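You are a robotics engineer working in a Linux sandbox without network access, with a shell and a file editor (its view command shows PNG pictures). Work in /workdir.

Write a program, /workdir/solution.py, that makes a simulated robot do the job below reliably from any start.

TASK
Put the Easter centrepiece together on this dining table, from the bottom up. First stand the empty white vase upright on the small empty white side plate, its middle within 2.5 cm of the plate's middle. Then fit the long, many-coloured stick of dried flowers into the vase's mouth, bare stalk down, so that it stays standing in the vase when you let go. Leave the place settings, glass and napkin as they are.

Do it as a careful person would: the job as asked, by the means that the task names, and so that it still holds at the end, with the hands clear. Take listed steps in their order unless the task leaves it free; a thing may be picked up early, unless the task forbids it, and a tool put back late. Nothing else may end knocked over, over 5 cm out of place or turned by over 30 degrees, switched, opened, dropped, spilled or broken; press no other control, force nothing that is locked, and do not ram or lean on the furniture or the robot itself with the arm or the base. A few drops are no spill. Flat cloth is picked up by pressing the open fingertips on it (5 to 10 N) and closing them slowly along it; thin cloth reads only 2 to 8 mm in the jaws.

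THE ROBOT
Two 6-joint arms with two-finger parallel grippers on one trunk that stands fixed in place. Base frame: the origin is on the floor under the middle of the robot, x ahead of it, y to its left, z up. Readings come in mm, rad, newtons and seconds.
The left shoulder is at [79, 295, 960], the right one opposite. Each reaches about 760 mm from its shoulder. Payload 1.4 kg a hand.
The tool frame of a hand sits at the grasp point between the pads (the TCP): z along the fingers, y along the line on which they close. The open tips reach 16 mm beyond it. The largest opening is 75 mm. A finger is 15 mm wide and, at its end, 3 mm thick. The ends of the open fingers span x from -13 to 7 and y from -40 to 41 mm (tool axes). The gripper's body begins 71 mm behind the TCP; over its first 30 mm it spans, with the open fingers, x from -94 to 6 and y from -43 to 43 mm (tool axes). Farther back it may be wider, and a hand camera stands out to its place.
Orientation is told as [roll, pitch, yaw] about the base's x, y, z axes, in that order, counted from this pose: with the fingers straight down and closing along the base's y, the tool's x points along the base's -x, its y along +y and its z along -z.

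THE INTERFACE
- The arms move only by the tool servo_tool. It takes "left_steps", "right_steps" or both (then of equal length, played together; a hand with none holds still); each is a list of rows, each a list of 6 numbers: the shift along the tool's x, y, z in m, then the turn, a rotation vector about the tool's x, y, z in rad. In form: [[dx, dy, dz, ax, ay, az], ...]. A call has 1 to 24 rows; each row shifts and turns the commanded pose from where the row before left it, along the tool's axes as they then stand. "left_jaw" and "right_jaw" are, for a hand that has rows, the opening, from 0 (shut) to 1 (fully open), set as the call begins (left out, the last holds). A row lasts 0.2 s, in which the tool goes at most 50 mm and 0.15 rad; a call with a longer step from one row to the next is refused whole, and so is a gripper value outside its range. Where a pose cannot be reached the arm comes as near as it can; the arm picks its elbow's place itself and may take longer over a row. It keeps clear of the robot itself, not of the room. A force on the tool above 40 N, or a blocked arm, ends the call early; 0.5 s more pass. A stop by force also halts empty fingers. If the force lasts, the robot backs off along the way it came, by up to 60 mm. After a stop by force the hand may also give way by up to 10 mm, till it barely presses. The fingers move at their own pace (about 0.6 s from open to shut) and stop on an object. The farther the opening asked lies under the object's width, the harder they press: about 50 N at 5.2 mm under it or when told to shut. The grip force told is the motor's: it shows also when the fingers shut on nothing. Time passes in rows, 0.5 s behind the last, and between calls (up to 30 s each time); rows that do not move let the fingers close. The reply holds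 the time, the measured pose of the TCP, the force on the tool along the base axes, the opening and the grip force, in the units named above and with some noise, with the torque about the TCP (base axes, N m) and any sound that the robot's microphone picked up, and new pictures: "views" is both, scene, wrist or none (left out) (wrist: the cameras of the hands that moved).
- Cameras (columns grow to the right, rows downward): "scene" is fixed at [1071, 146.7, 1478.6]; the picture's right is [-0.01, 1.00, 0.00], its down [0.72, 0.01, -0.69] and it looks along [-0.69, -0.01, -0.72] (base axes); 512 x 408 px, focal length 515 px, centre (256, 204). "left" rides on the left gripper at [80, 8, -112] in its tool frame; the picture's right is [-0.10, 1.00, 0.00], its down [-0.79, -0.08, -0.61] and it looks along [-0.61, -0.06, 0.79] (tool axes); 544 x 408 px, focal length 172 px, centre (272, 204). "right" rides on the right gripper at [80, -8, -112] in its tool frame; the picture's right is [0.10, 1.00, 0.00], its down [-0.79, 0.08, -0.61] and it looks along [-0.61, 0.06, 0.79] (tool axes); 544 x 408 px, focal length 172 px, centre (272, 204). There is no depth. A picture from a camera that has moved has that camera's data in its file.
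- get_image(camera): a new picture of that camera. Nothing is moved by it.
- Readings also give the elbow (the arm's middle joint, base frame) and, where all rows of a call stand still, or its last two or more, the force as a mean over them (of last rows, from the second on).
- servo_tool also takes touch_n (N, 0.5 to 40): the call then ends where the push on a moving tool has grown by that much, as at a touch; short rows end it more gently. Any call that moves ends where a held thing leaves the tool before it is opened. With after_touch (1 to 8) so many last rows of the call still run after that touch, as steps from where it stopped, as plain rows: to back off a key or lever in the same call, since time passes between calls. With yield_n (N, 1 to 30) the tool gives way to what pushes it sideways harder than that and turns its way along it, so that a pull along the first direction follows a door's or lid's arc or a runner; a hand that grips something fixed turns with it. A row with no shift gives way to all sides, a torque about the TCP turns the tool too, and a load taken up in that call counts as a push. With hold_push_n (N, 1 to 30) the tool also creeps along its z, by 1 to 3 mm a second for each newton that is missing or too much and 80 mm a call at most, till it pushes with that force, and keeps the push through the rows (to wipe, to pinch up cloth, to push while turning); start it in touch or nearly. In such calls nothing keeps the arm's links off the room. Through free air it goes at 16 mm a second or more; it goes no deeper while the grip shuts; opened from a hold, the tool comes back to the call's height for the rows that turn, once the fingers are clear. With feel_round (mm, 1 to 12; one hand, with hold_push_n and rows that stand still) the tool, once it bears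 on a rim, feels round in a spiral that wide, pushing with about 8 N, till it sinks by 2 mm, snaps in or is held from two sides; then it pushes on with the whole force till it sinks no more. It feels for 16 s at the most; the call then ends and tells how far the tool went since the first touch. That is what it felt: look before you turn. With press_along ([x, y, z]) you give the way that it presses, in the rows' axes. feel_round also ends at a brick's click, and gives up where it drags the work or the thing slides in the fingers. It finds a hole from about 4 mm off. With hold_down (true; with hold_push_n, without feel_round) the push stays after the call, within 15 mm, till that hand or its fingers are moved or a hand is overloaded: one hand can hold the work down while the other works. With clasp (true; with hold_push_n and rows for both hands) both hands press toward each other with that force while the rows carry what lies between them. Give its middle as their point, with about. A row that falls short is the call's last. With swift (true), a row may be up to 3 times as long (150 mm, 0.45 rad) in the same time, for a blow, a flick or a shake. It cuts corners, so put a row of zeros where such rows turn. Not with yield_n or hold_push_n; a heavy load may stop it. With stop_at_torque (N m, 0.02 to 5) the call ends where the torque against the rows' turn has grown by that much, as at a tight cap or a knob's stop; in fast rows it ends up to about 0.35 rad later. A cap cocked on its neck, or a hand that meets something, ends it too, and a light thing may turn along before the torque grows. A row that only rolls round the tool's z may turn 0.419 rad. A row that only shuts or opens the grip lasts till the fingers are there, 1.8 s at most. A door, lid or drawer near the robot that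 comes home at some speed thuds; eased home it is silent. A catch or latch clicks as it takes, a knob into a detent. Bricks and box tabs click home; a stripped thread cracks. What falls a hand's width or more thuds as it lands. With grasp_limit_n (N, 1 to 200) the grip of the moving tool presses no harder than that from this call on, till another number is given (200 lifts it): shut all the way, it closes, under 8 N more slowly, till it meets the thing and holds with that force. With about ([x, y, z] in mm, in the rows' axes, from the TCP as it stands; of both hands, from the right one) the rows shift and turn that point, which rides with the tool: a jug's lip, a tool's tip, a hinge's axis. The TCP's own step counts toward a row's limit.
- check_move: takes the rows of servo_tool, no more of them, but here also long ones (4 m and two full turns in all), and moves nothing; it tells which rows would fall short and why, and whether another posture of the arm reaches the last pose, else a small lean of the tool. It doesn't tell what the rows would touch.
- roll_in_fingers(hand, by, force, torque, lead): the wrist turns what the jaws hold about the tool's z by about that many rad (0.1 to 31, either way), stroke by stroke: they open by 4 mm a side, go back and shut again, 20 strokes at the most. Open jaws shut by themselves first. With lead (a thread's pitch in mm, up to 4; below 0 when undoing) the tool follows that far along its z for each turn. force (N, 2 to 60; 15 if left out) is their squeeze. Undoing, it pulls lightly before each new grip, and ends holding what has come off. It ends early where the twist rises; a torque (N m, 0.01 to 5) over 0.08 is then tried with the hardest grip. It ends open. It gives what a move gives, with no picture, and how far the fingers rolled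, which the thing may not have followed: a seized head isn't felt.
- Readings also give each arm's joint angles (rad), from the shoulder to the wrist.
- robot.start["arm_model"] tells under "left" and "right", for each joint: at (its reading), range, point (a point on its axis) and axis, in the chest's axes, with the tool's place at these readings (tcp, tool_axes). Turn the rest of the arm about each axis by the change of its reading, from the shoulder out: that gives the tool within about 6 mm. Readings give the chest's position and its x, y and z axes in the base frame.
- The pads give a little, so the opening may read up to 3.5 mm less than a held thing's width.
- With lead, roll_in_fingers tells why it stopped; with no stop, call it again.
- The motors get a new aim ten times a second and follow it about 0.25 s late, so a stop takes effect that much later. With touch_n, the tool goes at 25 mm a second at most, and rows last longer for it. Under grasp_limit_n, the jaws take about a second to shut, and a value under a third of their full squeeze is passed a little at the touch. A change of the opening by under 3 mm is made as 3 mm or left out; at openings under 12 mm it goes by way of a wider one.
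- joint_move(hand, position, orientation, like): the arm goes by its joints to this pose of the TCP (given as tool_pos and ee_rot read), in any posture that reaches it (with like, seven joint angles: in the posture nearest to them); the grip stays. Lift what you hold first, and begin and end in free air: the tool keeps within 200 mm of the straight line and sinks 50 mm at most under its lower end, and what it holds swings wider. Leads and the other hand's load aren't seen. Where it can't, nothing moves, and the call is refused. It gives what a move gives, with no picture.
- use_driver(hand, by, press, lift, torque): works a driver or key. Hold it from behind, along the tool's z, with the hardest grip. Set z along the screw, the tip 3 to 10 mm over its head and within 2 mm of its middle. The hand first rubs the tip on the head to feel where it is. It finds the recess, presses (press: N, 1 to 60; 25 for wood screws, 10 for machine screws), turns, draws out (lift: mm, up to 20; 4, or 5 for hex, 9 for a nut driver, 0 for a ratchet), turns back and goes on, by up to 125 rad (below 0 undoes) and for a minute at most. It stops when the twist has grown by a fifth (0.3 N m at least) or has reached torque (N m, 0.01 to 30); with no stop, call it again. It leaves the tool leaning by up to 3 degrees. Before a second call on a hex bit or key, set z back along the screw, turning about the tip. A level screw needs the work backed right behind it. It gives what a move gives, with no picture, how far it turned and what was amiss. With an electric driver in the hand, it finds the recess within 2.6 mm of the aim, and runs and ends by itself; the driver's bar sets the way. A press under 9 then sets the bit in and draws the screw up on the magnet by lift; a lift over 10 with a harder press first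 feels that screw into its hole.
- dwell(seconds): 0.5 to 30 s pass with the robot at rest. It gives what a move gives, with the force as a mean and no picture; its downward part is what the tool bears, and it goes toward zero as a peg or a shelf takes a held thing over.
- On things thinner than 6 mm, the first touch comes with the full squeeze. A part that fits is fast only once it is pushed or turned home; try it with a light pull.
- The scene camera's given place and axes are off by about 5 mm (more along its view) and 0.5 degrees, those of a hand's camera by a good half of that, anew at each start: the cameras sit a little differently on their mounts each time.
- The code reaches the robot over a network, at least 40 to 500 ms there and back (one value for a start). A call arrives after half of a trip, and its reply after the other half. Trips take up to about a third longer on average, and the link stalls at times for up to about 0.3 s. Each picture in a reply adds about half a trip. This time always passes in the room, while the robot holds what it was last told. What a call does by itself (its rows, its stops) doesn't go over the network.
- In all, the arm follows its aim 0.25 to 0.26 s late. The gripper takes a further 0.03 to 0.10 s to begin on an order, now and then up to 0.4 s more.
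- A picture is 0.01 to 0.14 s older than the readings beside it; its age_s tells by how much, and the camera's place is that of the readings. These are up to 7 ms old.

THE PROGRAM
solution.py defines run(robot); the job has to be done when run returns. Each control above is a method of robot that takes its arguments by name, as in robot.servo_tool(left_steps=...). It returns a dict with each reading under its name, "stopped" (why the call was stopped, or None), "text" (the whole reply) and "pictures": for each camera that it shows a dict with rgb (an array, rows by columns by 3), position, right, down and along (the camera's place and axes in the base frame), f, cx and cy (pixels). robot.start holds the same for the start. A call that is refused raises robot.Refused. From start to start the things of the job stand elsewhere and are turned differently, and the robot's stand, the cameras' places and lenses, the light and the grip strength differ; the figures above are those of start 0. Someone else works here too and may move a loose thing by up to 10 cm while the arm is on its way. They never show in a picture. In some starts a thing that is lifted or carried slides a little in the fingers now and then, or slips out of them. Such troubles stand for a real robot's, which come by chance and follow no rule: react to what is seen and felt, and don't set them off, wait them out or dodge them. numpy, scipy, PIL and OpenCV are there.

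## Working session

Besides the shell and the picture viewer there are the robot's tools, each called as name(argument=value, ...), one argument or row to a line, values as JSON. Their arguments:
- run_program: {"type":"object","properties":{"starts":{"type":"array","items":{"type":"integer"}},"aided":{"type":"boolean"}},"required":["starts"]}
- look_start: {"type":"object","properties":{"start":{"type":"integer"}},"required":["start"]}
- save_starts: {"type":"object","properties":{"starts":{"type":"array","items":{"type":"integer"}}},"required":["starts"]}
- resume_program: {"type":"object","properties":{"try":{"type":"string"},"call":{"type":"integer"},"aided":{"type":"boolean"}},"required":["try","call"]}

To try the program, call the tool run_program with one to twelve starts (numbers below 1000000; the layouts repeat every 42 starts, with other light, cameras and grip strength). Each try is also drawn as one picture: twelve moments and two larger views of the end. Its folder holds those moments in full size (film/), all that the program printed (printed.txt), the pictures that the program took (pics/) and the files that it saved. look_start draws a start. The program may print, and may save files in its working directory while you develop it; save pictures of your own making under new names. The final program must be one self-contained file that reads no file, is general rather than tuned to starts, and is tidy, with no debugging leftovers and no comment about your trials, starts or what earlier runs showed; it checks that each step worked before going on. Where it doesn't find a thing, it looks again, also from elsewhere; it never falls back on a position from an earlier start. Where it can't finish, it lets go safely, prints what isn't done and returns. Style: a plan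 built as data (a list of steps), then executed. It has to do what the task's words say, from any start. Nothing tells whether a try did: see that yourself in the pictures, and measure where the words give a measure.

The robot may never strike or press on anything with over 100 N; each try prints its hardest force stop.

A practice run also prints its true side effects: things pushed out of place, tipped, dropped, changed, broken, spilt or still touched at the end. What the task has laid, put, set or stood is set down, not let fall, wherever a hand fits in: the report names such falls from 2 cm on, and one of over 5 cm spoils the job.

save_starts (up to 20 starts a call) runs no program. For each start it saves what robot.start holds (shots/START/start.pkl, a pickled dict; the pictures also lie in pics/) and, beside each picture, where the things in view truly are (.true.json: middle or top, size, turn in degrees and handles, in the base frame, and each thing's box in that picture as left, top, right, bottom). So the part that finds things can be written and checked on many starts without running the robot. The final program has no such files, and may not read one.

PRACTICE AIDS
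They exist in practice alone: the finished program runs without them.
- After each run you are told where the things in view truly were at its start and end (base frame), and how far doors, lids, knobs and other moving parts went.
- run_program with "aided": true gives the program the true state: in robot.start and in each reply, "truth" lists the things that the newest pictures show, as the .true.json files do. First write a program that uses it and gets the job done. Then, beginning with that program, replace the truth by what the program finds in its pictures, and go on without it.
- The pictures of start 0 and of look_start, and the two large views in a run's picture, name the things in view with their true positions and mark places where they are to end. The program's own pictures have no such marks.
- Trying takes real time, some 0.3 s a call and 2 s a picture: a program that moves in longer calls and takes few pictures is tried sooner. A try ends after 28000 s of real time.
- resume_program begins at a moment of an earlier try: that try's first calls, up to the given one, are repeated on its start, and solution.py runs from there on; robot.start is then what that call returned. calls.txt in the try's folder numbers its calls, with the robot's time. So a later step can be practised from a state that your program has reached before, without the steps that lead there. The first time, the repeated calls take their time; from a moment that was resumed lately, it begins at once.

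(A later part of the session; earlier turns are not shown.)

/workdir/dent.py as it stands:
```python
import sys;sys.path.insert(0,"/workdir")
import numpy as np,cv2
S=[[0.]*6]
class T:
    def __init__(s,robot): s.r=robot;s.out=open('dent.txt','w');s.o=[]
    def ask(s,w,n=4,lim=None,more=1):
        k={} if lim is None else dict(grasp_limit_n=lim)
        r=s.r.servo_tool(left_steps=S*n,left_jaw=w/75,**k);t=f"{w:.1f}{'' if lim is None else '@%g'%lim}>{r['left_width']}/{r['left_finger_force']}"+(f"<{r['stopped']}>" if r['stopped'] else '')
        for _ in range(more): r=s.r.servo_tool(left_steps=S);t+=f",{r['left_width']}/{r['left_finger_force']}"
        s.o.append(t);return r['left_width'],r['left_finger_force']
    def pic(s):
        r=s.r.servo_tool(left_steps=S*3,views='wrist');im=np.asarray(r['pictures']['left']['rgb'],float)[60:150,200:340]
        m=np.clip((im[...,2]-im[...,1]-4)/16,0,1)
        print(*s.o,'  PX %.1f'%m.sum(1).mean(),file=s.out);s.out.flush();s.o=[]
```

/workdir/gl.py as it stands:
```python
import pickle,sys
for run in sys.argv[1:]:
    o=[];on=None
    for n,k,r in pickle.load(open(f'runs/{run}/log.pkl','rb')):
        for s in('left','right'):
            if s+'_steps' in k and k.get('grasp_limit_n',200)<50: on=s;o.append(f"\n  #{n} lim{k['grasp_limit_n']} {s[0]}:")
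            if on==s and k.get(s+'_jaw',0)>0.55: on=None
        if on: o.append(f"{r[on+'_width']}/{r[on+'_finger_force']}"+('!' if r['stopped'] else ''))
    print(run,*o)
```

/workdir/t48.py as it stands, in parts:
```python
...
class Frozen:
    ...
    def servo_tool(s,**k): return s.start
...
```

resume_program(
  try="046_start119",
  call=104,
)

```text
start 119: the program ran to its end; ended at 262 s after 0 calls; force stops 0; side effects: easter palm broken; easter palm is still touched; picture: runs/048_start119/film.png
truly, at the start (base frame, mm): vase middle [635.0, 243.0, 820.0], turned -50.0 degrees; side plate middle [453.0, -28.0, 768.0], turned 135.0 degrees; dried flower palm middle [394.0, 47.0, 775.0], turned -135.0 degrees; vase top [635.0, 243.0, 766.0], turned -50.0 degrees; boiled egg half middle [360.0, 344.0, 777.0], turned 39.0 degrees; soup plate middle [346.0, 357.0, 784.0], turned 126.0 degrees; tall glass middle [317.0, 111.0, 828.0], turned 135.0 degrees; folded daffodil napkin middle [338.0, 80.0, 837.0], turned -133.0 degrees; glass charger plate middle [346.0, 361.0, 770.0], turned -154.0 degrees; sausage slice middle [351.0, 388.0, 773.0], turned 135.0 degrees; soup spoon middle [171.0, 258.0, 766.0], turned -42.0 degrees; fork middle [455.0, 534.0, 766.0], turned -48.0 degrees; fork middle [647.0, -226.0, 766.0], turned 137.0 degrees
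truly, at the end (base frame, mm): vase middle [455.0, -32.0, 824.0], turned -80.0 degrees; side plate middle [453.0, -28.0, 768.0], turned 135.0 degrees; dried flower palm middle [546.0, 206.0, 776.0], turned -135.0 degrees; folded daffodil napkin middle [338.0, 80.0, 837.0], turned -133.0 degrees; tall glass middle [317.0, 111.0, 828.0], turned 135.0 degrees; boiled egg half middle [360.0, 344.0, 777.0], turned 39.0 degrees; soup plate middle [346.0, 357.0, 784.0], turned 126.0 degrees; glass charger plate middle [346.0, 361.0, 770.0], turned -154.0 degrees; sausage slice middle [351.0, 388.0, 773.0], turned 135.0 degrees; sausage slice middle [759.0, -22.0, 773.0], turned 135.0 degrees; fork middle [647.0, -226.0, 766.0], turned 137.0 degrees; glass charger plate middle [757.0, -50.0, 770.0], turned 118.0 degrees; soup plate middle [758.0, -49.0, 784.0], turned -70.0 degrees; fork middle [455.0, 534.0, 766.0], turned -48.0 degrees; soup spoon middle [171.0, 258.0, 766.0], turned -42.0 degrees; boiled egg half middle [771.0, -65.0, 777.0], turned 43.0 degrees
{'clock': 262.1, 'left_width': 23.6, 'left_finger_force': 2.3, 'left_contact_force': [0.8, -0.3, 0.0], 'left_tool_pos': [524.5, 181.4, 783.1]}
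```

resume_program(
  try="046_start119",
  call=109,
)

```text
start 119: the program ran to its end; ended at 270 s after 0 calls; force stops 0; side effects: easter palm broken; easter palm is still touched; picture: runs/049_start119/film.png
truly, at the start (base frame, mm): vase middle [635.0, 243.0, 820.0], turned -50.0 degrees; side plate middle [453.0, -28.0, 768.0], turned 135.0 degrees; dried flower palm middle [394.0, 47.0, 775.0], turned -135.0 degrees; vase top [635.0, 243.0, 766.0], turned -50.0 degrees; boiled egg half middle [360.0, 344.0, 777.0], turned 39.0 degrees; soup plate middle [346.0, 357.0, 784.0], turned 126.0 degrees; tall glass middle [317.0, 111.0, 828.0], turned 135.0 degrees; folded daffodil napkin middle [338.0, 80.0, 837.0], turned -133.0 degrees; glass charger plate middle [346.0, 361.0, 770.0], turned -154.0 degrees; sausage slice middle [351.0, 388.0, 773.0], turned 135.0 degrees; soup spoon middle [171.0, 258.0, 766.0], turned -42.0 degrees; fork middle [455.0, 534.0, 766.0], turned -48.0 degrees; fork middle [647.0, -226.0, 766.0], turned 137.0 degrees
truly, at the end (base frame, mm): vase middle [455.0, -32.0, 824.0], turned -80.0 degrees; side plate middle [453.0, -28.0, 768.0], turned 135.0 degrees; dried flower palm middle [546.0, 206.0, 776.0], turned -135.0 degrees; folded daffodil napkin middle [338.0, 80.0, 837.0], turned -133.0 degrees; tall glass middle [317.0, 111.0, 828.0], turned 135.0 degrees; boiled egg half middle [360.0, 344.0, 777.0], turned 39.0 degrees; soup plate middle [346.0, 357.0, 784.0], turned 126.0 degrees; glass charger plate middle [346.0, 361.0, 770.0], turned -154.0 degrees; sausage slice middle [351.0, 388.0, 773.0], turned 135.0 degrees; sausage slice middle [759.0, -22.0, 773.0], turned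 135.0 degrees; fork middle [647.0, -226.0, 766.0], turned 137.0 degrees; glass charger plate middle [757.0, -50.0, 770.0], turned 118.0 degrees; soup plate middle [758.0, -49.0, 784.0], turned -70.0 degrees; fork middle [455.0, 534.0, 766.0], turned -48.0 degrees; soup spoon middle [171.0, 258.0, 766.0], turned -42.0 degrees; boiled egg half middle [771.0, -65.0, 777.0], turned 43.0 degrees
{'clock': 269.5, 'left_width': 21.4, 'left_finger_force': 5.3, 'left_contact_force': [-1.0, 0.5, 0.0], 'left_tool_pos': [524.3, 181.5, 783.0]}
```

resume_program(
  try="046_start119",
  call=47,
)

```text
start 119: the program ran to its end; ended at 128 s after 0 calls; force stops 0; side effects: easter palm is still touched; picture: runs/050_start119/film.png
truly, at the start (base frame, mm): vase middle [635.0, 243.0, 820.0], turned -50.0 degrees; side plate middle [453.0, -28.0, 768.0], turned 135.0 degrees; dried flower palm middle [394.0, 47.0, 775.0], turned -135.0 degrees; vase top [635.0, 243.0, 766.0], turned -50.0 degrees; boiled egg half middle [360.0, 344.0, 777.0], turned 39.0 degrees; soup plate middle [346.0, 357.0, 784.0], turned 126.0 degrees; tall glass middle [317.0, 111.0, 828.0], turned 135.0 degrees; folded daffodil napkin middle [338.0, 80.0, 837.0], turned -133.0 degrees; glass charger plate middle [346.0, 361.0, 770.0], turned -154.0 degrees; sausage slice middle [351.0, 388.0, 773.0], turned 135.0 degrees; soup spoon middle [171.0, 258.0, 766.0], turned -42.0 degrees; fork middle [455.0, 534.0, 766.0], turned -48.0 degrees; fork middle [647.0, -226.0, 766.0], turned 137.0 degrees
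truly, at the end (base frame, mm): vase middle [455.0, -32.0, 824.0], turned -80.0 degrees; side plate middle [453.0, -28.0, 768.0], turned 135.0 degrees; dried flower palm middle [396.0, 46.0, 776.0], turned -135.0 degrees; vase top [455.0, -32.0, 770.0], turned -80.0 degrees; folded daffodil napkin middle [338.0, 80.0, 837.0], turned -133.0 degrees; tall glass middle [317.0, 111.0, 828.0], turned 135.0 degrees; boiled egg half middle [360.0, 344.0, 777.0], turned 39.0 degrees; soup plate middle [346.0, 357.0, 784.0], turned 126.0 degrees; soup spoon middle [171.0, 258.0, 766.0], turned -42.0 degrees; glass charger plate middle [346.0, 361.0, 770.0], turned -154.0 degrees; sausage slice middle [351.0, 388.0, 773.0], turned 135.0 degrees; fork middle [647.0, -226.0, 766.0], turned 137.0 degrees; sausage slice middle [759.0, -22.0, 773.0], turned 135.0 degrees; glass charger plate middle [757.0, -50.0, 770.0], turned 118.0 degrees; soup plate middle [758.0, -49.0, 784.0], turned -70.0 degrees; boiled egg half middle [771.0, -65.0, 777.0], turned 43.0 degrees
{'clock': 127.6, 'left_width': 26.1, 'left_finger_force': 2.2, 'left_contact_force': [0.0, 0.5, -1.2], 'left_tool_pos': [428.8, 84.7, 796.2]}
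```

resume_program(
  try="046_start119",
  call=87,
)

```text
start 119: the program ran to its end; ended at 236 s after 0 calls; force stops 0; side effects: easter palm broken; picture: runs/051_start119/film.png
truly, at the start (base frame, mm): vase middle [635.0, 243.0, 820.0], turned -50.0 degrees; side plate middle [453.0, -28.0, 768.0], turned 135.0 degrees; dried flower palm middle [394.0, 47.0, 775.0], turned -135.0 degrees; vase top [635.0, 243.0, 766.0], turned -50.0 degrees; boiled egg half middle [360.0, 344.0, 777.0], turned 39.0 degrees; soup plate middle [346.0, 357.0, 784.0], turned 126.0 degrees; tall glass middle [317.0, 111.0, 828.0], turned 135.0 degrees; folded daffodil napkin middle [338.0, 80.0, 837.0], turned -133.0 degrees; glass charger plate middle [346.0, 361.0, 770.0], turned -154.0 degrees; sausage slice middle [351.0, 388.0, 773.0], turned 135.0 degrees; soup spoon middle [171.0, 258.0, 766.0], turned -42.0 degrees; fork middle [455.0, 534.0, 766.0], turned -48.0 degrees; fork middle [647.0, -226.0, 766.0], turned 137.0 degrees
truly, at the end (base frame, mm): vase middle [455.0, -32.0, 824.0], turned -80.0 degrees; side plate middle [453.0, -28.0, 768.0], turned 135.0 degrees; dried flower palm middle [547.0, 205.0, 776.0], turned -135.0 degrees; folded daffodil napkin middle [338.0, 80.0, 837.0], turned -133.0 degrees; tall glass middle [317.0, 111.0, 828.0], turned 135.0 degrees; boiled egg half middle [360.0, 344.0, 777.0], turned 39.0 degrees; soup plate middle [346.0, 357.0, 784.0], turned 126.0 degrees; glass charger plate middle [346.0, 361.0, 770.0], turned -154.0 degrees; sausage slice middle [351.0, 388.0, 773.0], turned 135.0 degrees; sausage slice middle [759.0, -22.0, 773.0], turned 135.0 degrees; fork middle [647.0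, -226.0, 766.0], turned 137.0 degrees; glass charger plate middle [757.0, -50.0, 770.0], turned 118.0 degrees; soup plate middle [758.0, -49.0, 784.0], turned -70.0 degrees; fork middle [455.0, 534.0, 766.0], turned -48.0 degrees; soup spoon middle [171.0, 258.0, 766.0], turned -42.0 degrees; boiled egg half middle [771.0, -65.0, 777.0], turned 43.0 degrees
{'clock': 235.4, 'left_width': 48.0, 'left_finger_force': 0.0, 'left_contact_force': [2.4, -1.1, -2.3], 'left_tool_pos': [524.6, 181.0, 781.8]}
```

resume_program(
  try="046_start119",
  call=65,
)

```text
start 119: the program ran to its end; ended at 179 s after 0 calls; force stops 0; side effects: none; picture: runs/052_start119/film.png
truly, at the start (base frame, mm): vase middle [635.0, 243.0, 820.0], turned -50.0 degrees; side plate middle [453.0, -28.0, 768.0], turned 135.0 degrees; dried flower palm middle [394.0, 47.0, 775.0], turned -135.0 degrees; vase top [635.0, 243.0, 766.0], turned -50.0 degrees; boiled egg half middle [360.0, 344.0, 777.0], turned 39.0 degrees; soup plate middle [346.0, 357.0, 784.0], turned 126.0 degrees; tall glass middle [317.0, 111.0, 828.0], turned 135.0 degrees; folded daffodil napkin middle [338.0, 80.0, 837.0], turned -133.0 degrees; glass charger plate middle [346.0, 361.0, 770.0], turned -154.0 degrees; sausage slice middle [351.0, 388.0, 773.0], turned 135.0 degrees; soup spoon middle [171.0, 258.0, 766.0], turned -42.0 degrees; fork middle [455.0, 534.0, 766.0], turned -48.0 degrees; fork middle [647.0, -226.0, 766.0], turned 137.0 degrees
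truly, at the end (base frame, mm): vase middle [455.0, -32.0, 824.0], turned -80.0 degrees; side plate middle [453.0, -28.0, 768.0], turned 135.0 degrees; dried flower palm middle [507.0, 164.0, 776.0], turned -135.0 degrees; folded daffodil napkin middle [338.0, 80.0, 837.0], turned -133.0 degrees; tall glass middle [317.0, 111.0, 828.0], turned 135.0 degrees; boiled egg half middle [360.0, 344.0, 777.0], turned 39.0 degrees; soup plate middle [346.0, 357.0, 784.0], turned 126.0 degrees; glass charger plate middle [346.0, 361.0, 770.0], turned -154.0 degrees; sausage slice middle [351.0, 388.0, 773.0], turned 135.0 degrees; sausage slice middle [759.0, -22.0, 773.0], turned 135.0 degrees; fork middle [647.0, -226.0, 766.0], turned 137.0 degrees; glass charger plate middle [757.0, -50.0, 770.0], turned 118.0 degrees; soup plate middle [758.0, -49.0, 784.0], turned -70.0 degrees; soup spoon middle [171.0, 258.0, 766.0], turned -42.0 degrees; fork middle [455.0, 534.0, 766.0], turned -48.0 degrees; boiled egg half middle [771.0, -65.0, 777.0], turned 43.0 degrees
{'clock': 178.6, 'left_width': 48.0, 'left_finger_force': 0.0, 'left_contact_force': [9.6, -2.2, -2.6], 'left_tool_pos': [517.7, 168.8, 781.4]}
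```

resume_program(
  try="046_start119",
  call=67,
)

```text
start 119: the program ran to its end; ended at 184 s after 0 calls; force stops 0; side effects: easter palm broken; easter palm is still touched; picture: runs/053_start119/film.png
truly, at the start (base frame, mm): vase middle [635.0, 243.0, 820.0], turned -50.0 degrees; side plate middle [453.0, -28.0, 768.0], turned 135.0 degrees; dried flower palm middle [394.0, 47.0, 775.0], turned -135.0 degrees; vase top [635.0, 243.0, 766.0], turned -50.0 degrees; boiled egg half middle [360.0, 344.0, 777.0], turned 39.0 degrees; soup plate middle [346.0, 357.0, 784.0], turned 126.0 degrees; tall glass middle [317.0, 111.0, 828.0], turned 135.0 degrees; folded daffodil napkin middle [338.0, 80.0, 837.0], turned -133.0 degrees; glass charger plate middle [346.0, 361.0, 770.0], turned -154.0 degrees; sausage slice middle [351.0, 388.0, 773.0], turned 135.0 degrees; soup spoon middle [171.0, 258.0, 766.0], turned -42.0 degrees; fork middle [455.0, 534.0, 766.0], turned -48.0 degrees; fork middle [647.0, -226.0, 766.0], turned 137.0 degrees
truly, at the end (base frame, mm): vase middle [455.0, -32.0, 824.0], turned -80.0 degrees; side plate middle [453.0, -28.0, 768.0], turned 135.0 degrees; dried flower palm middle [504.0, 165.0, 776.0], turned -135.0 degrees; folded daffodil napkin middle [338.0, 80.0, 837.0], turned -133.0 degrees; tall glass middle [317.0, 111.0, 828.0], turned 135.0 degrees; boiled egg half middle [360.0, 344.0, 777.0], turned 39.0 degrees; soup plate middle [346.0, 357.0, 784.0], turned 126.0 degrees; glass charger plate middle [346.0, 361.0, 770.0], turned -154.0 degrees; sausage slice middle [351.0, 388.0, 773.0], turned 135.0 degrees; sausage slice middle [759.0, -22.0, 773.0], turned 135.0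 degrees; fork middle [647.0, -226.0, 766.0], turned 137.0 degrees; soup spoon middle [171.0, 258.0, 766.0], turned -42.0 degrees; glass charger plate middle [757.0, -50.0, 770.0], turned 118.0 degrees; soup plate middle [758.0, -49.0, 784.0], turned -70.0 degrees; fork middle [455.0, 534.0, 766.0], turned -48.0 degrees; boiled egg half middle [771.0, -65.0, 777.0], turned 43.0 degrees
{'clock': 184.0, 'left_width': 21.0, 'left_finger_force': 6.2, 'left_contact_force': [-4.8, 0.9, 0.0], 'left_tool_pos': [514.2, 170.6, 781.8]}
```

resume_program(
  try="046_start119",
  call=66,
)

```text
start 119: the program ran to its end; ended at 182 s after 0 calls; force stops 0; side effects: easter palm broken; easter palm is still touched; picture: runs/054_start119/film.png
truly, at the start (base frame, mm): vase middle [635.0, 243.0, 820.0], turned -50.0 degrees; side plate middle [453.0, -28.0, 768.0], turned 135.0 degrees; dried flower palm middle [394.0, 47.0, 775.0], turned -135.0 degrees; vase top [635.0, 243.0, 766.0], turned -50.0 degrees; boiled egg half middle [360.0, 344.0, 777.0], turned 39.0 degrees; soup plate middle [346.0, 357.0, 784.0], turned 126.0 degrees; tall glass middle [317.0, 111.0, 828.0], turned 135.0 degrees; folded daffodil napkin middle [338.0, 80.0, 837.0], turned -133.0 degrees; glass charger plate middle [346.0, 361.0, 770.0], turned -154.0 degrees; sausage slice middle [351.0, 388.0, 773.0], turned 135.0 degrees; soup spoon middle [171.0, 258.0, 766.0], turned -42.0 degrees; fork middle [455.0, 534.0, 766.0], turned -48.0 degrees; fork middle [647.0, -226.0, 766.0], turned 137.0 degrees
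truly, at the end (base frame, mm): vase middle [455.0, -32.0, 824.0], turned -80.0 degrees; side plate middle [453.0, -28.0, 768.0], turned 135.0 degrees; dried flower palm middle [505.0, 165.0, 776.0], turned -135.0 degrees; folded daffodil napkin middle [338.0, 80.0, 837.0], turned -133.0 degrees; tall glass middle [317.0, 111.0, 828.0], turned 135.0 degrees; boiled egg half middle [360.0, 344.0, 777.0], turned 39.0 degrees; soup plate middle [346.0, 357.0, 784.0], turned 126.0 degrees; glass charger plate middle [346.0, 361.0, 770.0], turned -154.0 degrees; sausage slice middle [351.0, 388.0, 773.0], turned 135.0 degrees; sausage slice middle [759.0, -22.0, 773.0], turned 135.0 degrees; fork middle [647.0, -226.0, 766.0], turned 137.0 degrees; soup spoon middle [171.0, 258.0, 766.0], turned -42.0 degrees; glass charger plate middle [757.0, -50.0, 770.0], turned 118.0 degrees; soup plate middle [758.0, -49.0, 784.0], turned -70.0 degrees; fork middle [455.0, 534.0, 766.0], turned -48.0 degrees; boiled egg half middle [771.0, -65.0, 777.0], turned 43.0 degrees
{'clock': 182.2, 'left_width': 23.2, 'left_finger_force': 8.6, 'left_contact_force': [3.4, -0.6, 0.0], 'left_tool_pos': [514.4, 169.9, 782.1]}
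```

```bash
cd /workdir && python3 gl.py 042_start3 043_start101; ls runs | awk -F_ '{print $1}' | sort -u | tr '\n' ' '; for r in runs/0{25,26,27,28,29,30,31,32,33,34,35,36,37,38,39,40,41}_start101; do echo "== $r"; cat $r/dent.txt $r/cyc.txt 2>/dev/null | cut -c1-260 | head -14; done
```

```text
042_start3 
  #40 lim1.5 l: 29.5/2.0 29.5/1.9 29.5/1.6 29.5/1.9 29.5/1.2 29.4/1.7 
  #62 lim1.5 l: 29.4/1.9 29.4/2.3 29.4/1.9 29.4/1.1 29.4/1.6 29.5/1.8 
  #84 lim1.5 l: 26.6/2.2 26.6/2.2 26.6/1.7 26.5/1.8 26.4/1.6 26.4/0.7 
  #106 lim2.5 l: 26.2/4.6 26.2/5.2 26.2/4.6 26.2/5.4 26.2/5.3 26.2/5.6 26.2/4.8 26.2/4.8 26.2/5.3 26.2/4.7 26.2/4.8 26.2/4.3 26.2/4.6 26.2/4.7 26.2/4.8 26.3/5.1
043_start101 
  #81 lim1.5 l: 29.2/1.7 29.2/1.2 29.2/1.1 29.2/1.1 29.2/0.8 29.2/1.3 
  #102 lim1.5 l: 25.7/3.1 25.7/2.8 25.7/2.7 25.5/2.2 25.3/1.9 25.3/1.2 
  #125 lim2.5 l: 26.0/4.0 26.0/4.6 26.0/4.2 26.0/4.6 26.0/4.6 26.0/4.6 26.0/4.7 26.0/4.4 26.0/4.2 26.0/4.7 26.0/4.6 26.0/4.4 26.0/4.4 26.0/4.5 26.0/4.7 25.8/3.8
004 005 006 007 008 009 010 011 012 013 014 015 016 017 018 019 020 021 022 023 024 025 026 027 028 029 030 031 032 033 034 035 036 037 038 039 040 041 042 043 044 045 046 047 048 049 050 051 052 053 054 == runs/025_start101
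== runs/026_start101
== runs/027_start101
== runs/028_start101
== runs/029_start101
== runs/030_start101
0 25.2/5.9 | 25.2/6.0 25.2/6.2 25.2/6.2 28.1/1.5 25.2/6.8 25.2/6.4 25.2/5.7 25.2/6.2 | 25.2/6.2 magenta 1609 128
1 26.2/4.6[0,0,0]y0t2 | 26.2/4.9 26.2/4.3 26.2/4.7 26.2/5.1 26.2/4.8 26.2/4.9 26.2/4.6 26.2/4.6 | 26.2/5.1[0,0,0]y0t2 magenta 1810 118
2 26.2/3.8 | 26.2/4.5 26.2/3.8 26.2/4.5 26.2/4.0 26.2/4.2 24.0/6.8[1,0,-2]y0t7 24.0/6.5[1,0,-2]y0t7 24.0/7.0[1,0,-2]y0t7 | 21.8/13.5[1,0,-3]y0t0 magenta 1518 112
3 23.8/2.4 | 23.8/1.6 23.8/1.7 23.8/2.1 23.8/1.9 23.8/1.9 23.8/2.0 23.8/1.5 23.8/1.5 | 23.8/1.9 magenta 1437 126
4 23.5/2.2 | 23.5/1.9 23.6/2.2[0,1,-1]y0t2 23.6/1.8[0,1,-1]y0t2 23.6/2.5[0,1,-1]y0t2 23.5/1.9[0,0,-2]y0t2 23.5/2.2[0,1,-2]y0t2 23.6/2.6[0,0,-2]y0t2 23.6/2.1[0,0,-2]y0t2 | 23.5/2.3 magenta 1430 121
5 21.8/5.5 | 21.8/4.8 21.8/4.8[-1,1,-2]y0t2 21.8/4.9[-1,1,-2]y0t2 21.8/5.2[0,0,-2]y0t2 21.8/4.6[-1,0,-2]y0t2 21.8/4.3[-1,0,-3]y0t2 21.8/4.9[-1,0,-3]y0t2 21.8/4.9[-1,0,-3]y0t2 | 21.8/4.9 magenta 1501 119
6 21.8/4.9 | 21.8/5.3 21.8/4.5 21.8/5.2[0,0,-2]y0t2 21.8/4.6[0,1,-2]y0t2 21.8/4.7[0,0,-2]y0t2 21.8/4.5[1,0,-3]y0t2 21.8/4.6[1,1,-3]y0t2 21.8/4.2[1,1,-3]y0t2 | 21.8/4.5 magenta 1477 120
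7 22.4/3.4 | 22.4/2.6 22.4/4.3[0,1,-1]y0t2 22.4/3.9[0,1,-2]y0t2 22.4/3.3[-1,-1,-3]y0t2 22.4/3.2[-1,0,-3]y0t2 22.4/3.9[0,0,-3]y0t2 22.4/4.2[0,0,-3]y0t2 22.4/4.1[0,0,-3]y0t2 | 22.4/3.9[0,0,-1]y0t4 magenta 1527 114
8 21.1/6.3 | 21.1/6.7 21.1/6.0 21.1/6.4 21.1/6.6 21.1/6.3 21.4/4.3 21.2/4.6 21.2/5.1 | 21.2/4.4[1,0,-2]y0t5 magenta 1445 112
9 22.1/3.6 | 22.1/4.0 22.1/3.1[-2,1,0]y0t2 22.1/4.0[-2,0,-1]y0t2 22.1/3.3[-1,1,-1]y0t2 22.1/3.6[-2,1,-1]y0t2 22.1/4.0[-1,0,-1]y0t2 22.1/3.8[-1,0,-1]y0t2 22.1/3.5[-1,0,-1]y0t2 | 22.1/3.5 magenta 1472 114
== runs/031_start101
0 23.3/6.6! | 23.3/7.4 23.3/6.1 23.3/7.1 23.3/6.9[-1,1,-2]y0t2 23.3/6.7 23.3/6.9 23.3/7.2 23.3/7.3 | 23.3/6.9 magenta 1592 129
1 20.6/6.2! | 20.6/6.4 20.6/6.0 20.6/6.6[0,0,-2]y0t2 20.6/6.9 20.6/6.8 20.6/6.5[0,0,-2]y0t2 20.6/6.5[0,0,-2]y0t2 20.6/6.9[0,0,-2]y0t2 | 20.6/6.9 magenta 1496 110
2 14.6/0.2! | 14.3/2.0 14.3/1.4 14.3/1.8 14.3/1.8 14.3/2.2 14.3/1.5 14.3/1.6 14.3/1.9 | 14.3/1.8 magenta 782 120
3 45.6/0.2 | 45.6/0.0[3,-2,0]y0t0 45.6/0.1[4,-3,-7]y0t0 45.6/0.0[4,-3,-11]y0t0 45.6/0.1[4,-3,-19]y0t0 45.6/0.0[4,-3,-25]y0t0 45.6/0.1[5,-2,-31]y0t0 45.6/0.1[5,-2,-31]y0t0 45.6/0.1[5,-2,-31]y0t0 | 45.6/0.0[-2,0,-8]y0t0 magenta 682 119
4 2.9/0.0[0,0,0]y0t7 | 2.9/0.0[2,2,0]y0t10 2.9/0.1[5,-2,-4]y0t3 2.9/0.0[5,-1,-11]y0t0 2.9/0.1[5,-1,-18]y0t0 2.9/0.3[6,-1,-23]y0t0 2.9/0.0[6,-1,-30]y0t0 2.9/0.0[6,-1,-30]y0t0 2.9/0.0[6,-1,-30]y0t0 | 2.9/0.2[0,2,-8]y0t0 magenta 500 145
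5 3.2/0.0 | 3.2/0.0[4,-1,-1]y0t0 3.2/0.0[3,-1,-5]y0t0 3.2/0.0[5,-2,-7]y0t0 3.2/0.0[5,-2,-13]y0t0 3.2/0.0[6,-2,-19]y0t0 3.2/0.1[6,-2,-24]y0t0 3.2/0.0[6,-2,-24]y0t0 3.2/0.2[6,-2,-24]y0t0 | 3.2/0.1 magenta 489 151
6 2.7/0.1 | 2.7/0.0[4,-2,0]y0t0 2.7/0.1[6,-3,-1]y0t0 2.7/0.1[6,-3,-8]y0t0 2.7/0.0[7,-3,-13]y0t0 2.7/0.1[7,-4,-19]y0t0 2.7/0.0[8,-4,-23]y0t0 2.7/0.1[8,-4,-24]y0t0 2.7/0.1[8,-4,-24]y0t0 | 2.7/0.1 magenta 508 138
7 2.7/0.1 | 2.7/0.0[3,-2,-2]y0t0 2.7/0.0[5,-2,-3]y0t0 2.7/0.1[5,-2,-9]y0t0 2.7/0.1[5,-2,-16]y0t0 2.7/0.1[6,-2,-20]y0t0 2.7/0.0[6,-3,-28]y0t0 2.7/0.0[6,-3,-27]y0t0 2.7/0.0[6,-3,-27]y0t0 | 2.7/0.1[-1,0,-5]y0t0 magenta 532 132
8 2.4/0.1 | 2.4/0.0[5,-2,0]y0t0 2.4/0.1[7,-3,-1]y0t0 2.4/0.0[7,-3,-7]y0t0 2.4/0.0[7,-4,-14]y0t0 2.4/0.0[7,-2,-19]y0t0 2.4/0.0[8,-3,-27]y0t0 2.4/0.0[8,-3,-27]y0t0 2.4/0.0[8,-3,-27]y0t0 | 2.4/0.1[1,-1,-3]y0t0 magenta 520 129
9 3.6/0.1 | 3.6/0.0[2,-2,0]y0t0 3.6/0.1[5,-2,-4]y0t0 3.6/0.1[5,-3,-9]y0t0 3.6/0.1[5,-2,-15]y0t0 3.6/0.1[6,-3,-22]y0t0 3.6/0.2[6,-2,-27]y0t0 3.6/0.1[6,-3,-28]y0t0 3.6/0.1[6,-3,-28]y0t0 | 3.6/0.1[-2,0,-5]y0t0 magenta 501 121
== runs/032_start101
0 27.0/3.3 | 27.0/3.7 27.0/3.0 27.0/4.0[0,0,-2]y0t2 27.0/4.0[0,-1,-3]y0t2 27.0/3.0[0,-1,-3]y0t2 27.0/3.9[0,-1,-3]y0t2 | 27.0/3.4 magenta 1737 129
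1 22.8/4.1 | 22.8/3.8 22.8/4.0 22.8/3.6[1,0,-2]y0t2 22.8/4.3 22.8/3.9 22.8/3.5 | 22.8/3.5 magenta 1571 123
2 23.0/3.4 | 23.0/4.1[-1,0,-1]y-1t2 23.0/3.1 23.0/4.1 23.0/3.4 23.0/4.0 23.0/3.5 | 23.0/3.2 magenta 1459 113
3 22.8/4.1 | 22.6/3.2 22.8/4.0 22.8/4.3[0,-1,-3]y0t2 22.8/4.4[0,0,-2]y0t2 22.8/3.9[0,0,-2]y0t2 22.8/4.5[0,0,-2]y0t2 | 22.8/4.2 magenta 1440 108
4 22.4/4.6[0,0,0]y0t2 | 22.4/4.1[-1,0,0]y0t3 22.4/4.3[-1,0,-1]y0t3 22.4/4.5[-1,-1,-1]y0t3 22.4/4.6[-1,-1,-1]y0t3 22.4/4.0[0,0,-1]y0t3 22.4/4.0[0,0,-1]y0t3 | 22.4/4.2 magenta 1335 115
5 23.0/4.2 | 23.0/4.2[1,1,-1]y1t2 22.8/3.7[0,1,-1]y1t2 22.8/3.4[1,1,-1]y1t2 22.8/3.5[1,1,0]y1t2 22.8/3.1[1,1,-1]y1t2 22.8/3.2[1,1,-1]y1t2 | 22.8/3.2[0,0,2]y1t3 magenta 1336 123
6 21.6/4.4 | 21.6/4.2[-1,0,0]y0t2 21.6/4.1[0,1,-1]y0t2 21.6/3.9[0,1,0]y0t2 21.6/4.3[0,0,-2]y0t2 21.6/4.2[0,0,-2]y0t2 21.6/4.0[0,0,-2]y0t2 | 21.6/3.9 magenta 1282 119
7 12.8/4.1 | 12.8/3.6 12.8/3.8 12.8/3.5 12.8/3.5 12.8/4.2 12.8/4.4 | 12.8/3.0 magenta 849 148
8 4.1/0.0 | 4.1/0.0[3,-2,-3]y0t0 4.1/0.1[4,-1,-8]y0t0 4.1/0.1[4,-2,-16]y0t0 4.1/0.0[4,-3,-25]y0t0 4.1/0.1[4,-3,-25]y0t0 4.1/0.0[4,-3,-25]y0t0 | 4.1/0.0[-2,1,-3]y0t0 magenta 881 132
== runs/033_start101
  PX 37.1
44.0>44.0/0.1   PX 44.4
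  PX 44.5
0.0@1.5>29.4/1.0,29.4/1.1 44.0>44.4/0.0   PX 43.5
0.0@1.5>28.7/1.2,28.7/2.1 44.0>43.9/0.1   PX 44.0
0.0@2.5>28.2/2.0,28.4/1.7 44.0@200>44.4/0.1   PX 44.1
0.0@2.5>26.4/4.5,26.4/4.3 44.0@200>44.4/0.0   PX 44.1
0.0@2.5>25.3/6.1,25.3/6.3 44.0@200>44.4/0.0   PX 43.6
34.0>34.3/0.2 27.0@1.5>27.0/3.8<stopped in row 4 (left hand): the held thing left the tool; the commanded pose is now the measured one>,27.0/3.2,27.0/3.0 44.0>44.0/0.0   PX 43.4
34.0>32.0/0.0 26.0@2.5>28.2/1.8,28.2/1.8,28.2/2.0 44.0>44.4/0.1   PX 43.6
34.0>34.3/0.0 27.5@2.5>28.1/2.4<stopped in row 4 (left hand): the held thing left the tool; the commanded pose is now the measured one>,28.1/2.3,28.1/2.7 44.0>44.0/0.1   PX 43.3
34.0>32.1/0.0 26.0@3.5>26.2/4.2<stopped in row 4 (left hand): the held thing left the tool; the commanded pose is now the measured one>,26.2/4.6,26.2/4.8 44.0>44.2/0.1   PX 43.5
34.0>32.3/0.0 27.5@3.5>25.5/6.0<stopped in row 4 (left hand): the held thing left the tool; the commanded pose is now the measured one>,26.0/5.0,26.0/5.3 44.0>44.0/0.0   PX 43.6
34.0>35.0/0.1 28.4@4.5>27.0/3.0,27.0/3.7,27.0/2.9 44.0>44.0/0.0   PX 43.5
== runs/034_start101
27.3>26.2/4.6,26.2/4.5   PX 37.1
27.3@5>26.2/4.9,26.2/4.8,26.2/4.8 27.3@8>26.2/5.0,26.2/4.8,26.2/5.0 27.3@200>26.2/4.5,26.2/4.9,26.2/4.6   PX 37.1
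44.0>44.0/0.0   PX 44.5
0.0@2.5>26.2/4.7,26.2/5.1 26.2>26.2/4.9,26.2/4.9 26.2@7>26.2/4.7,26.2/4.5,26.2/4.1 44.0>44.2/0.1   PX 43.7
0.0@2.5>26.2/4.3,26.2/4.5 26.8>26.2/3.9,26.2/4.7 26.8@7>26.2/4.6,26.2/4.4,26.2/4.5 44.0>44.2/0.1   PX 44.1
0.0@2.5>26.2/4.4,26.2/4.4 27.4>26.2/4.1,26.2/4.9 27.4@7>26.2/4.7,26.2/4.5,26.2/5.0 44.0>44.2/0.0   PX 44.0
0.0@2.5>25.2/6.8,25.2/6.3 27.0>25.2/5.8,25.2/6.7 27.0@7>25.2/6.6,25.2/6.8,25.2/5.8 44.0>44.2/0.0   PX 43.6
== runs/035_start101
== runs/036_start101
0 PX 44.6 z780 26.2/4.6 | 26.2/4.6 26.2/4.9 26.2/4.4 26.2/4.8 26.2/5.2 26.2/4.8 | 26.2/5.0
1 PX 40.3 z792 26.4/4.9 | 26.2/4.1 26.4/5.2 26.4/4.9 26.4/5.3 26.4/5.3 26.4/5.9 | 26.4/5.5
2 PX 39.3 z793 25.7/6.5 | 25.7/6.5 25.7/6.4 25.7/6.5 25.7/6.3 25.7/7.2 25.7/7.0 | 25.7/6.4
3 PX 40.9 z789 29.2/1.2 | 29.1/1.8[0,1,-1]t4 29.1/0.4[-1,1,-3]t10 28.9/0.0[1,-1,-11]t0 28.9/0.1[1,-1,-16]t0 28.9/0.0[1,0,-26]t0 28.9/0.1[1,0,-31]t0 | 28.9/0.0[-2,0,-6]t0
4 PX 39.1 z794 23.6/3.5 | 23.5/2.1 19.7/3.4[-1,2,-4]t3! 19.7/4.1[-1,1,-5]t4 19.7/3.3[-1,1,-6]t4 19.7/3.4[-1,1,-6]t4 19.7/3.8[0,1,-6]t4 | 19.6/3.5[0,0,-4]t4
5 PX 34.2 z788 23.1/1.7 | 23.1/2.3[0,0,-1]t4 23.1/2.1[1,0,-1]t5 23.1/1.3[0,1,-1]t4 23.1/2.0[1,0,-2]t5 23.1/1.8[1,0,-2]t5 23.1/2.2[1,0,-1]t5 | 23.1/2.3
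6 PX 34.7 z786 24.1/0.7 | 20.7/4.4[0,0,0]t4! 20.7/3.9[-1,-1,-1]t4 20.7/4.8[0,0,-1]t5 20.7/4.2[-1,-1,-2]t5 20.7/4.6[0,-1,-2]t5 20.7/4.2[-1,0,-1]t5 | 20.7/4.0
7 PX 33.9 z785 20.1/6.0 | 20.1/6.1[0,1,0]t4 20.1/6.0[0,0,-1]t4 20.1/6.2[1,-1,-1]t4 20.1/6.3[1,0,-2]t4 20.1/6.4[1,0,-2]t5 20.1/6.5[1,0,-2]t5 | 20.1/5.1
8 PX 34.0 z786 20.2/5.9 | 20.2/5.7 20.2/5.4[-1,1,-1]t4 20.2/5.9[0,1,-1]t4 20.2/5.8[-1,1,-1]t4 20.2/5.8[0,0,-2]t4 20.2/5.4[0,1,-2]t4 | 20.2/5.4
9 PX 33.5 z786 20.4/5.1 | 20.4/5.5[0,0,0]t4 20.4/5.0[-1,0,-1]t5 20.4/5.9[0,0,-1]t5 20.4/5.6[0,0,-1]t5 20.4/5.0[0,-1,-2]t5 20.4/5.2[0,-1,-2]t5 | 20.4/5.4
10 PX 34.2 z784 20.6/4.4 | 20.6/5.1[-1,1,0]t4 20.6/4.7[0,0,-2]t5 20.6/4.6[0,0,-1]t5 20.6/4.9[0,1,-2]t5 20.6/5.3[1,1,-2]t5 20.6/4.5[2,2,-2]t5 | 20.6/4.6
11 PX 33.1 z787 20.6/4.9 | 20.6/4.6 20.6/4.8[-1,0,0]t4 20.6/5.0[0,1,-1]t5 20.6/5.0[0,0,-1]t5 20.6/5.0[1,0,-2]t5 20.6/4.9[0,0,-2]t5 | 20.6/4.8
12 PX 34.1 z786 20.6/4.2 | 20.6/4.9[0,0,0]t4 20.6/4.7[0,0,-1]t4 20.6/5.0[0,-1,-1]t4 20.6/5.0[1,0,-2]t5 20.6/4.7[1,-1,-2]t4 20.6/4.6[2,-1,-2]t4 | 20.6/5.1
13 PX 33.1 z789 22.3/2.5 | 22.3/2.0[0,1,0]t4 22.3/2.2[-1,0,-1]t4 22.3/2.6[0,0,-1]t5 22.3/2.3[0,0,-2]t5 22.3/2.3[-1,0,-2]t5 22.3/2.6[0,0,-2]t5 | 22.3/2.0
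== runs/037_start101
0 PX 44.6 z780 (26.2/4.6) <stop> 27.2/3.3 | 27.2/2.6 27.2/3.3 27.2/3.5 27.2/3.0 27.2/3.3 27.2/3.0 | 27.2/2.8
1 PX 43.4 z781 (25.2/6.2) 27.2/3.3 | 27.2/2.8 27.2/3.5 27.2/3.0 27.2/2.6 27.2/2.8[0,0,-4]t2 27.2/3.2[0,0,-4]t2 | 27.2/3.1
2 PX 43.9 z780 (25.8/5.6) <stop> 28.9/0.1 | 27.5/2.9 27.5/2.7 27.5/3.1 27.5/2.7 27.5/2.5 27.5/2.7 | 27.5/2.6
3 PX 43.9 z776 (26.5/4.3) <stop> 27.9/2.2 | 27.9/2.2 27.9/2.7 27.9/1.9 27.9/2.1 27.9/1.4 27.9/2.6[1,-1,-4]t1 | 27.9/2.2
4 PX 42.6 z780 (25.3/5.8) <stop> 27.7/2.4 | 27.7/2.4 27.7/2.7 27.7/2.2 27.7/2.4 27.7/2.8 27.7/2.2 | 27.7/2.3
5 PX 42.0 z784 (24.7/6.3) <stop> 27.9/0.1 | 27.9/0.0 27.9/0.1 27.9/0.0[1,-1,-6]t2 27.9/0.0[3,-1,-14]t0 27.9/0.1[2,0,-22]t0 27.9/0.2[0,0,-30]t0 | 27.9/0.5[-3,-1,-10]t0
6 PX 36.1 z780 (23.5/1.8) <stop> 22.3/2.2 | 22.3/3.5 22.3/3.3 22.3/3.4 22.3/3.7 22.3/3.0 22.3/2.8 | 22.3/3.0
7 PX 37.2 z778 (23.6/1.2) <stop> 22.4/0.3 | 22.3/0.1[0,-1,-8]t3 22.3/0.2[0,0,-10]t2 22.3/0.1[0,1,-16]t1 22.3/0.2[0,0,-25]t2 22.3/0.0[-3,2,-40]t2 22.3/0.0[0,1,-41]t2 | 22.4/0.6[-1,-2,-10]t2
8 PX 32.2 z777 (17.7/6.0) <stop> 19.2/2.7 | 19.2/2.3 19.2/2.4 19.2/2.6 19.2/2.2 19.2/2.9 19.2/2.9 | 19.2/2.9
9 PX 30.9 z780 (17.7/6.7) <stop> 19.4/2.3 | 19.4/2.9 19.4/2.6 19.4/2.5[1,0,-1]t4 19.4/2.2[1,0,-2]t5 19.4/2.6[1,0,-3]t4 19.4/2.8[2,0,-3]t5 | 19.4/2.5
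10 PX 30.9 z781 (17.7/6.1) <stop> 19.2/3.1 | 19.2/2.8[0,0,0]t4 19.2/2.8[0,0,-1]t4 19.2/2.5[0,0,-1]t4 19.2/3.1[0,1,-1]t4 19.2/2.6[0,0,-1]t4 19.2/2.8[1,0,-2]t4 | 19.2/3.1
11 PX 31.3 z780 (19.7/2.8) <stop> 19.2/3.5 | 19.2/3.8[0,0,-1]t4 19.2/2.8[0,0,-1]t5 19.2/3.9[0,0,-1]t5 19.2/3.6[0,1,-1]t4 19.2/3.4[0,1,-2]t5 19.2/3.3[1,-1,-1]t5 | 19.2/3.4
12 PX 31.8 z777 (17.5/6.3) <stop> 19.2/2.6 | 19.2/2.2 19.2/3.0 19.2/2.9 19.2/2.4 19.2/2.8 19.2/2.5 | 19.2/2.9
13 PX 30.9 z781 (17.5/6.5) <stop> 19.0/2.5 | 19.0/2.1 19.0/2.7[-1,0,-1]t4 19.0/3.1[0,0,-1]t4 19.0/2.6[0,0,-2]t4 19.0/3.0[1,1,-2]t4 19.0/3.2[1,0,-2]t4 | 19.0/3.0
== runs/038_start101
0 PX 44.6 z780 (26.2/4.6) 26.2/5.1 | 26.2/5.0 26.2/4.8 26.2/4.5 26.2/4.9 26.2/4.9 26.2/4.6 | 26.2/4.9
1 PX 44.3 z780 (26.4/4.9) 26.4/4.9 | 26.4/4.8 26.4/4.5 26.4/4.5 26.4/4.8 26.4/4.9 26.4/4.5[1,0,-4]t2 | 26.4/4.4
2 PX 44.3 z780 (26.4/5.1) 26.4/5.0 | 26.4/5.0 26.4/5.0 26.4/4.4 26.4/4.8 26.4/4.6 26.4/4.4 | 26.4/4.3
3 PX 43.9 z780 (25.2/6.7) 25.2/6.7 | 25.2/6.5 25.2/6.0 25.2/6.4 25.2/6.4 25.2/5.7 25.2/6.7 | 25.2/6.3
4 PX 45.2 z776 (24.8/5.9) 27.0/9.5 | 25.8/4.4 25.8/3.9 25.8/4.4 25.8/4.9 25.8/3.6 25.8/3.5 | 25.8/4.2
5 PX 42.0 z781 (25.7/3.3) 25.7/4.1 | 25.7/3.0 25.7/3.5 25.7/3.3 25.7/3.4 25.7/3.8 25.7/3.7 | 25.7/3.7
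6 PX 41.9 z780 (25.7/3.5) 25.7/3.7 | 25.7/4.0 25.7/3.6 25.7/3.7 25.7/4.0 25.7/4.2 25.7/4.4[2,1,-4]t2 | 25.7/3.8
7 PX 43.0 z777 (24.7/5.0) 24.7/5.4 | 24.7/5.6 24.7/5.3 24.7/5.3 24.7/5.0 24.7/5.5 24.7/6.0 | 24.7/5.0
8 PX 42.3 z779 (24.8/5.5) 24.8/5.9 | 24.8/5.4 24.8/5.2 24.8/5.4 24.8/4.9 24.8/5.4 24.8/5.3 | 24.8/5.3
9 PX 41.6 z781 (25.7/3.5) 25.7/3.7 | 25.7/3.8 25.7/3.7 25.7/4.0 25.7/3.8 25.7/4.3 25.7/3.6 | 25.7/3.4
10 PX 41.1 z784 (25.5/4.2) 25.5/4.0 | 25.5/3.9 25.5/4.0 25.5/3.3 25.5/3.8 25.5/3.8 25.5/4.0 | 25.5/4.1
11 PX 41.8 z782 (27.0/2.2) 27.0/1.9 | 27.0/1.7 27.0/2.3 27.0/2.2 27.0/2.8 27.0/1.9 27.0/2.0 | 27.0/2.4
12 PX 42.6 z780 (25.8/2.6) 25.8/3.0 | 25.8/3.6 25.8/3.3 25.8/4.2 25.8/3.4 25.8/3.7 25.8/3.7[2,0,-4]t3 | 25.8/3.4
13 PX 43.5 z776 (25.8/4.3) 25.8/4.4 | 25.8/4.3 25.8/3.9 25.8/3.9 25.8/3.8 25.8/4.2 25.8/4.0 | 25.8/4.3
== runs/039_start101
0 PX 44.6 z780 (26.2/4.6) 26.2/4.6 | 26.2/4.5 26.2/4.4 26.2/4.9 26.2/4.8 26.2/4.9 26.2/4.9 | 26.2/4.6
1 PX 44.1 z781 (26.2/5.2) 26.2/5.2 | 26.2/4.8 26.2/4.4 26.2/4.8 26.2/4.8 26.2/5.4 26.2/5.2 | 26.2/4.6
2 PX 44.0 z780 (26.4/5.0) 26.4/5.0 | 26.4/4.4 26.2/4.4[1,0,-2]t4 26.4/4.3[0,0,-4]t4 26.4/4.5[1,0,-4]t4 26.4/4.6[1,-1,-4]t4 26.4/4.3[1,-1,-4]t4 | 26.4/4.7
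3 PX 45.1 z776 (28.7/2.1) 28.7/2.1 | 28.7/2.1 28.7/2.1 28.7/1.9 28.7/2.0 28.7/1.9 28.7/1.3 | 28.7/1.9
4 PX 43.8 z780 (26.2/5.0) 26.2/5.0 | 26.2/4.8 26.2/4.8 26.2/4.5 28.2/1.0 26.2/4.7 26.2/4.2[1,0,-5]t6 | 26.2/4.2[0,0,-2]t4
5 PX 43.8 z781 (25.2/6.6) 25.2/6.6 | 25.2/6.5 25.2/7.0 25.2/6.5 25.2/6.9 25.2/6.5[1,1,-4]t2 25.2/6.3[2,1,-4]t2 | 25.2/6.1
6 PX 44.1 z779 (26.2/4.3) 26.2/4.3 | 26.2/4.7 26.2/4.3 24.1/8.8 24.0/6.0[1,0,-4]t2 24.0/5.8[1,1,-4]t2 24.0/5.8[1,1,-5]t2 | 24.0/6.0
7 PX 40.9 z781 (25.7/3.6) 25.7/3.6 | 25.7/3.6 25.7/3.5 25.7/3.4 25.7/3.0[0,0,-3]t4 25.7/4.0[1,0,-3]t4 0.0/10.5[13,-11,-55]t65! | 0.0/10.7[14,-12,-53]t65!
8 PX 0.0 z776 (0.0/3.2) 0.0/3.2[0,0,0]t65 | 0.0/3.3[-11,8,-22]t65 0.0/2.7[-10,6,-24]t65 0.0/2.6[-9,5,-27]t65 0.0/2.8[-8,5,-30]t65 0.0/2.7[-7,5,-34]t65 0.0/2.7[-8,5,-42]t65 | 0.0/2.9[-3,1,-4]t65
9 PX 0.0 z780 (0.0/10.5) 0.0/10.5[0,0,0]t65 | 0.0/11.1[4,-1,-5]t65 0.0/10.5[3,0,-13]t65 0.0/10.5[2,0,-20]t65 0.0/10.8[0,0,-31]t65 0.0/10.1[1,1,-38]t65 0.0/10.3[1,0,-42]t65 | 0.0/10.3[-2,2,-3]t65
10 PX 0.0 z777 (0.0/16.2) 0.0/16.2[0,0,0]t65 | 0.0/16.3[-5,3,-12]t65 0.0/16.9[-3,2,-15]t65 0.0/16.8[-2,2,-18]t65 0.0/16.1[-1,2,-24]t65 0.0/16.0[-1,2,-31]t65 0.0/16.3[-2,2,-37]t65 | 0.0/16.3[-6,4,-12]t65
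11 PX 0.2 z780 (0.0/8.1) 0.0/8.1[0,0,0]t65 | 0.0/8.2[1,1,-10]t65 0.0/8.0[1,0,-13]t65 0.0/8.0[2,0,-17]t65 0.0/8.6[2,0,-24]t65 0.0/7.9[2,0,-32]t65 0.0/8.3[2,0,-39]t65 | 0.0/8.7[-3,1,-3]t65
12 PX 0.0 z777 (0.0/11.8) 0.0/11.8[0,0,0]t65 | 0.0/11.8[-2,1,-8]t65 0.0/11.2[-1,0,-12]t65 0.0/11.4[-1,0,-18]t65 0.0/11.3[-1,1,-24]t65 0.0/10.7[-1,1,-31]t65 0.0/11.3[-1,2,-38]t65 | 0.0/11.5[-5,3,-13]t65
13 PX 0.2 z781 (0.0/15.6) 0.0/15.6[0,0,0]t65 | 0.0/16.2[-3,3,-14]t65 0.0/16.1[-1,1,-15]t65 0.0/15.9[0,1,-18]t65 0.0/16.3[1,1,-23]t65 0.0/16.1[1,1,-30]t65 0.0/15.6[1,1,-37]t65 | 0.0/15.6[-4,2,-5]t65
== runs/040_start101
44.0>44.0/0.1   PX 44.6
0.0@1>29.4/1.1,29.4/1.3 30.6>29.4/1.0,29.4/1.1 L4.5>29.4/1.0 L4.5>29.4/1.6 44.0>44.4/0.0   PX 43.6
0.0@1>29.6/1.1,29.6/0.6 30.4>29.6/1.2,29.6/1.6 L4.5>29.6/0.8 L4.5>29.6/1.3 44.0>43.5/0.0   PX 43.6
0.0@1>28.9/1.4,28.9/1.6 28.9>28.9/1.4,28.9/1.6 L4.5>28.9/1.5 L4.5>28.9/1.3 44.0>43.9/0.2   PX 44.1
0.0@1>26.9/3.7,26.9/3.4 38.0>37.7/0.0 0.0@1>29.2/1.4,29.2/0.8 30.8>29.2/2.2,29.2/1.3 L4.5>29.2/0.6 L4.5>29.2/1.6 44.0>44.2/0.0   PX 43.4
0.0@1>29.4/0.6,29.4/1.4 31.6>32.6/0.2,29.8/0.9 L4.5>29.8/0.8 L4.5>29.8/0.8 44.0>43.9/0.1   PX 43.3
0.0@1>29.2/1.7,29.2/1.7 28.6>29.2/1.5,29.2/1.2 L4.5>29.8/1.9 L4.5>27.4/3.4 44.0>44.4/0.0   PX 43.4
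0.0@1>29.6/0.8,29.6/0.5 30.4>29.6/0.9,29.6/0.9 L4.5>29.6/2.2 L4.5>29.6/1.8 44.0>43.5/0.0   PX 43.3
0.0@1>28.9/1.6,28.9/1.3 30.1>28.9/1.4,28.9/1.8 L4.5>28.9/1.9 L4.5>28.9/2.3 44.0>43.9/0.1   PX 43.3
0.0@1>29.2/1.2,29.2/1.4 29.6>29.2/1.9,29.2/1.6 L4.5>29.2/1.3 L4.5>29.2/0.8 44.0>44.2/0.1   PX 43.4
0.0@1>29.6/1.3,29.6/1.3 L4.5>25.7/5.9 L4.5>25.7/5.6 44.0>43.7/0.1   PX 43.4
0.0@1>29.1/1.6,29.1/1.4 L4.5>25.8/6.0 L4.5>25.8/5.3 44.0>43.9/0.0   PX 43.0
== runs/041_start101
44.0>44.0/0.1   PX 44.6
0.0@1>29.4/1.1,29.4/1.3 0.0@2>29.4/1.0,29.4/1.1 0.0@2.5>26.2/4.9,26.2/5.1 26.9>26.2/4.7 44.0>44.2/0.2   PX 43.6
0.0@1>29.6/0.7,29.6/1.2 0.0@2>25.7/5.6,25.7/5.8 26.4>25.7/5.2 44.0>43.7/0.1   PX 43.6
0.0@1>29.1/1.2,29.1/1.4 0.0@2>29.1/1.5,29.1/0.9 0.0@2.5>24.8/7.0,24.8/6.5 25.5>24.8/6.9 44.0>43.9/0.0   PX 42.8
0.0@1>29.1/0.8,29.1/1.3 0.0@2>25.8/4.7,25.8/4.6 26.5>25.8/4.3 44.0>43.9/0.0   PX 42.9
0.0@1>29.1/0.8,29.1/1.2 0.0@2.5>25.3/5.1,25.3/5.7 26.0>25.3/5.0 44.0>44.4/0.0   PX 42.6
0.0@1>29.6/1.1,29.6/0.7 0.0@2.5>25.7/4.5,25.7/4.7 26.4>25.7/4.9 44.0>43.7/0.0   PX 42.6
0.0@1>28.9/1.4,28.9/1.2 0.0@2.5>25.7/4.7,25.7/4.8 26.4>25.7/4.4 44.0>43.7/0.1   PX 42.7
0.0@1>26.5/3.8,26.5/3.2 0.0@2.5>26.5/3.5,26.5/3.5 0.0@3.2>26.5/3.2,26.5/3.5 0.0@3.9>26.5/3.3,26.5/3.4 27.2>26.5/3.0 44.0>43.5/0.1   PX 42.5
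0.0@1>28.7/1.7,28.7/1.7 0.0@3>24.7/7.3,24.7/6.9 25.4>24.7/6.3 44.0>43.5/0.1   PX 42.2
0.0@1>28.7/1.2,28.7/1.5 0.0@3>25.7/4.6,25.7/5.1 26.4>25.7/5.1 44.0>43.5/0.1   PX 42.2
0.0@1>28.7/1.0,28.7/1.3 0.0@3>23.8/7.0,23.6/7.1 24.3>23.6/7.2 44.0>43.7/0.0   PX 41.2
0.0@1>28.1/1.3,28.1/1.1 0.0@3>24.0/7.0,24.0/6.6 24.7>24.0/6.8 44.0>44.0/0.1   PX 41.6
0.0@1>25.2/4.5,25.2/4.1 25.9>25.2/3.9 44.0>44.0/0.1   PX 41.3
```

```bash
cd /workdir && cat > solution.py <<'E'
import sys;sys.path.insert(0,"/workdir")
from dent import *
def run(robot):
    t=T(robot);t.pic()
    def ask(w):
        r=robot.servo_tool(left_steps=S*2,left_jaw=w/75);c0=r['clock'];s=f"{w:.1f}>{r['left_width']}/{r['left_finger_force']}"+('!' if r['stopped'] else '')
        r=robot.servo_tool(left_steps=S*3);s+=f",{r['left_width']}/{r['left_finger_force']}"+('!' if r['stopped'] else '')
        t.o.append(s)
    for w in (36,32,28.5): ask(w)
    ask(48);t.pic()
    for d in (3.5,3.5,5,5,7,7,10,10):
        ask(27.5+d);ask(27.5)
    ask(48);t.pic()
    for w in (28,27,26.5,26,25.5):
        for k in range(2): ask(w+5);ask(w)
    ask(48);t.pic()
    for d in (15,15,20,20):
        ask(27.5+d);ask(27.5)
    ask(48);t.pic()
    for d in (5,5):
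        ask(27.5+d);ask(27.5)
    ask(48);t.pic()
E
```

```text
(no output)
```

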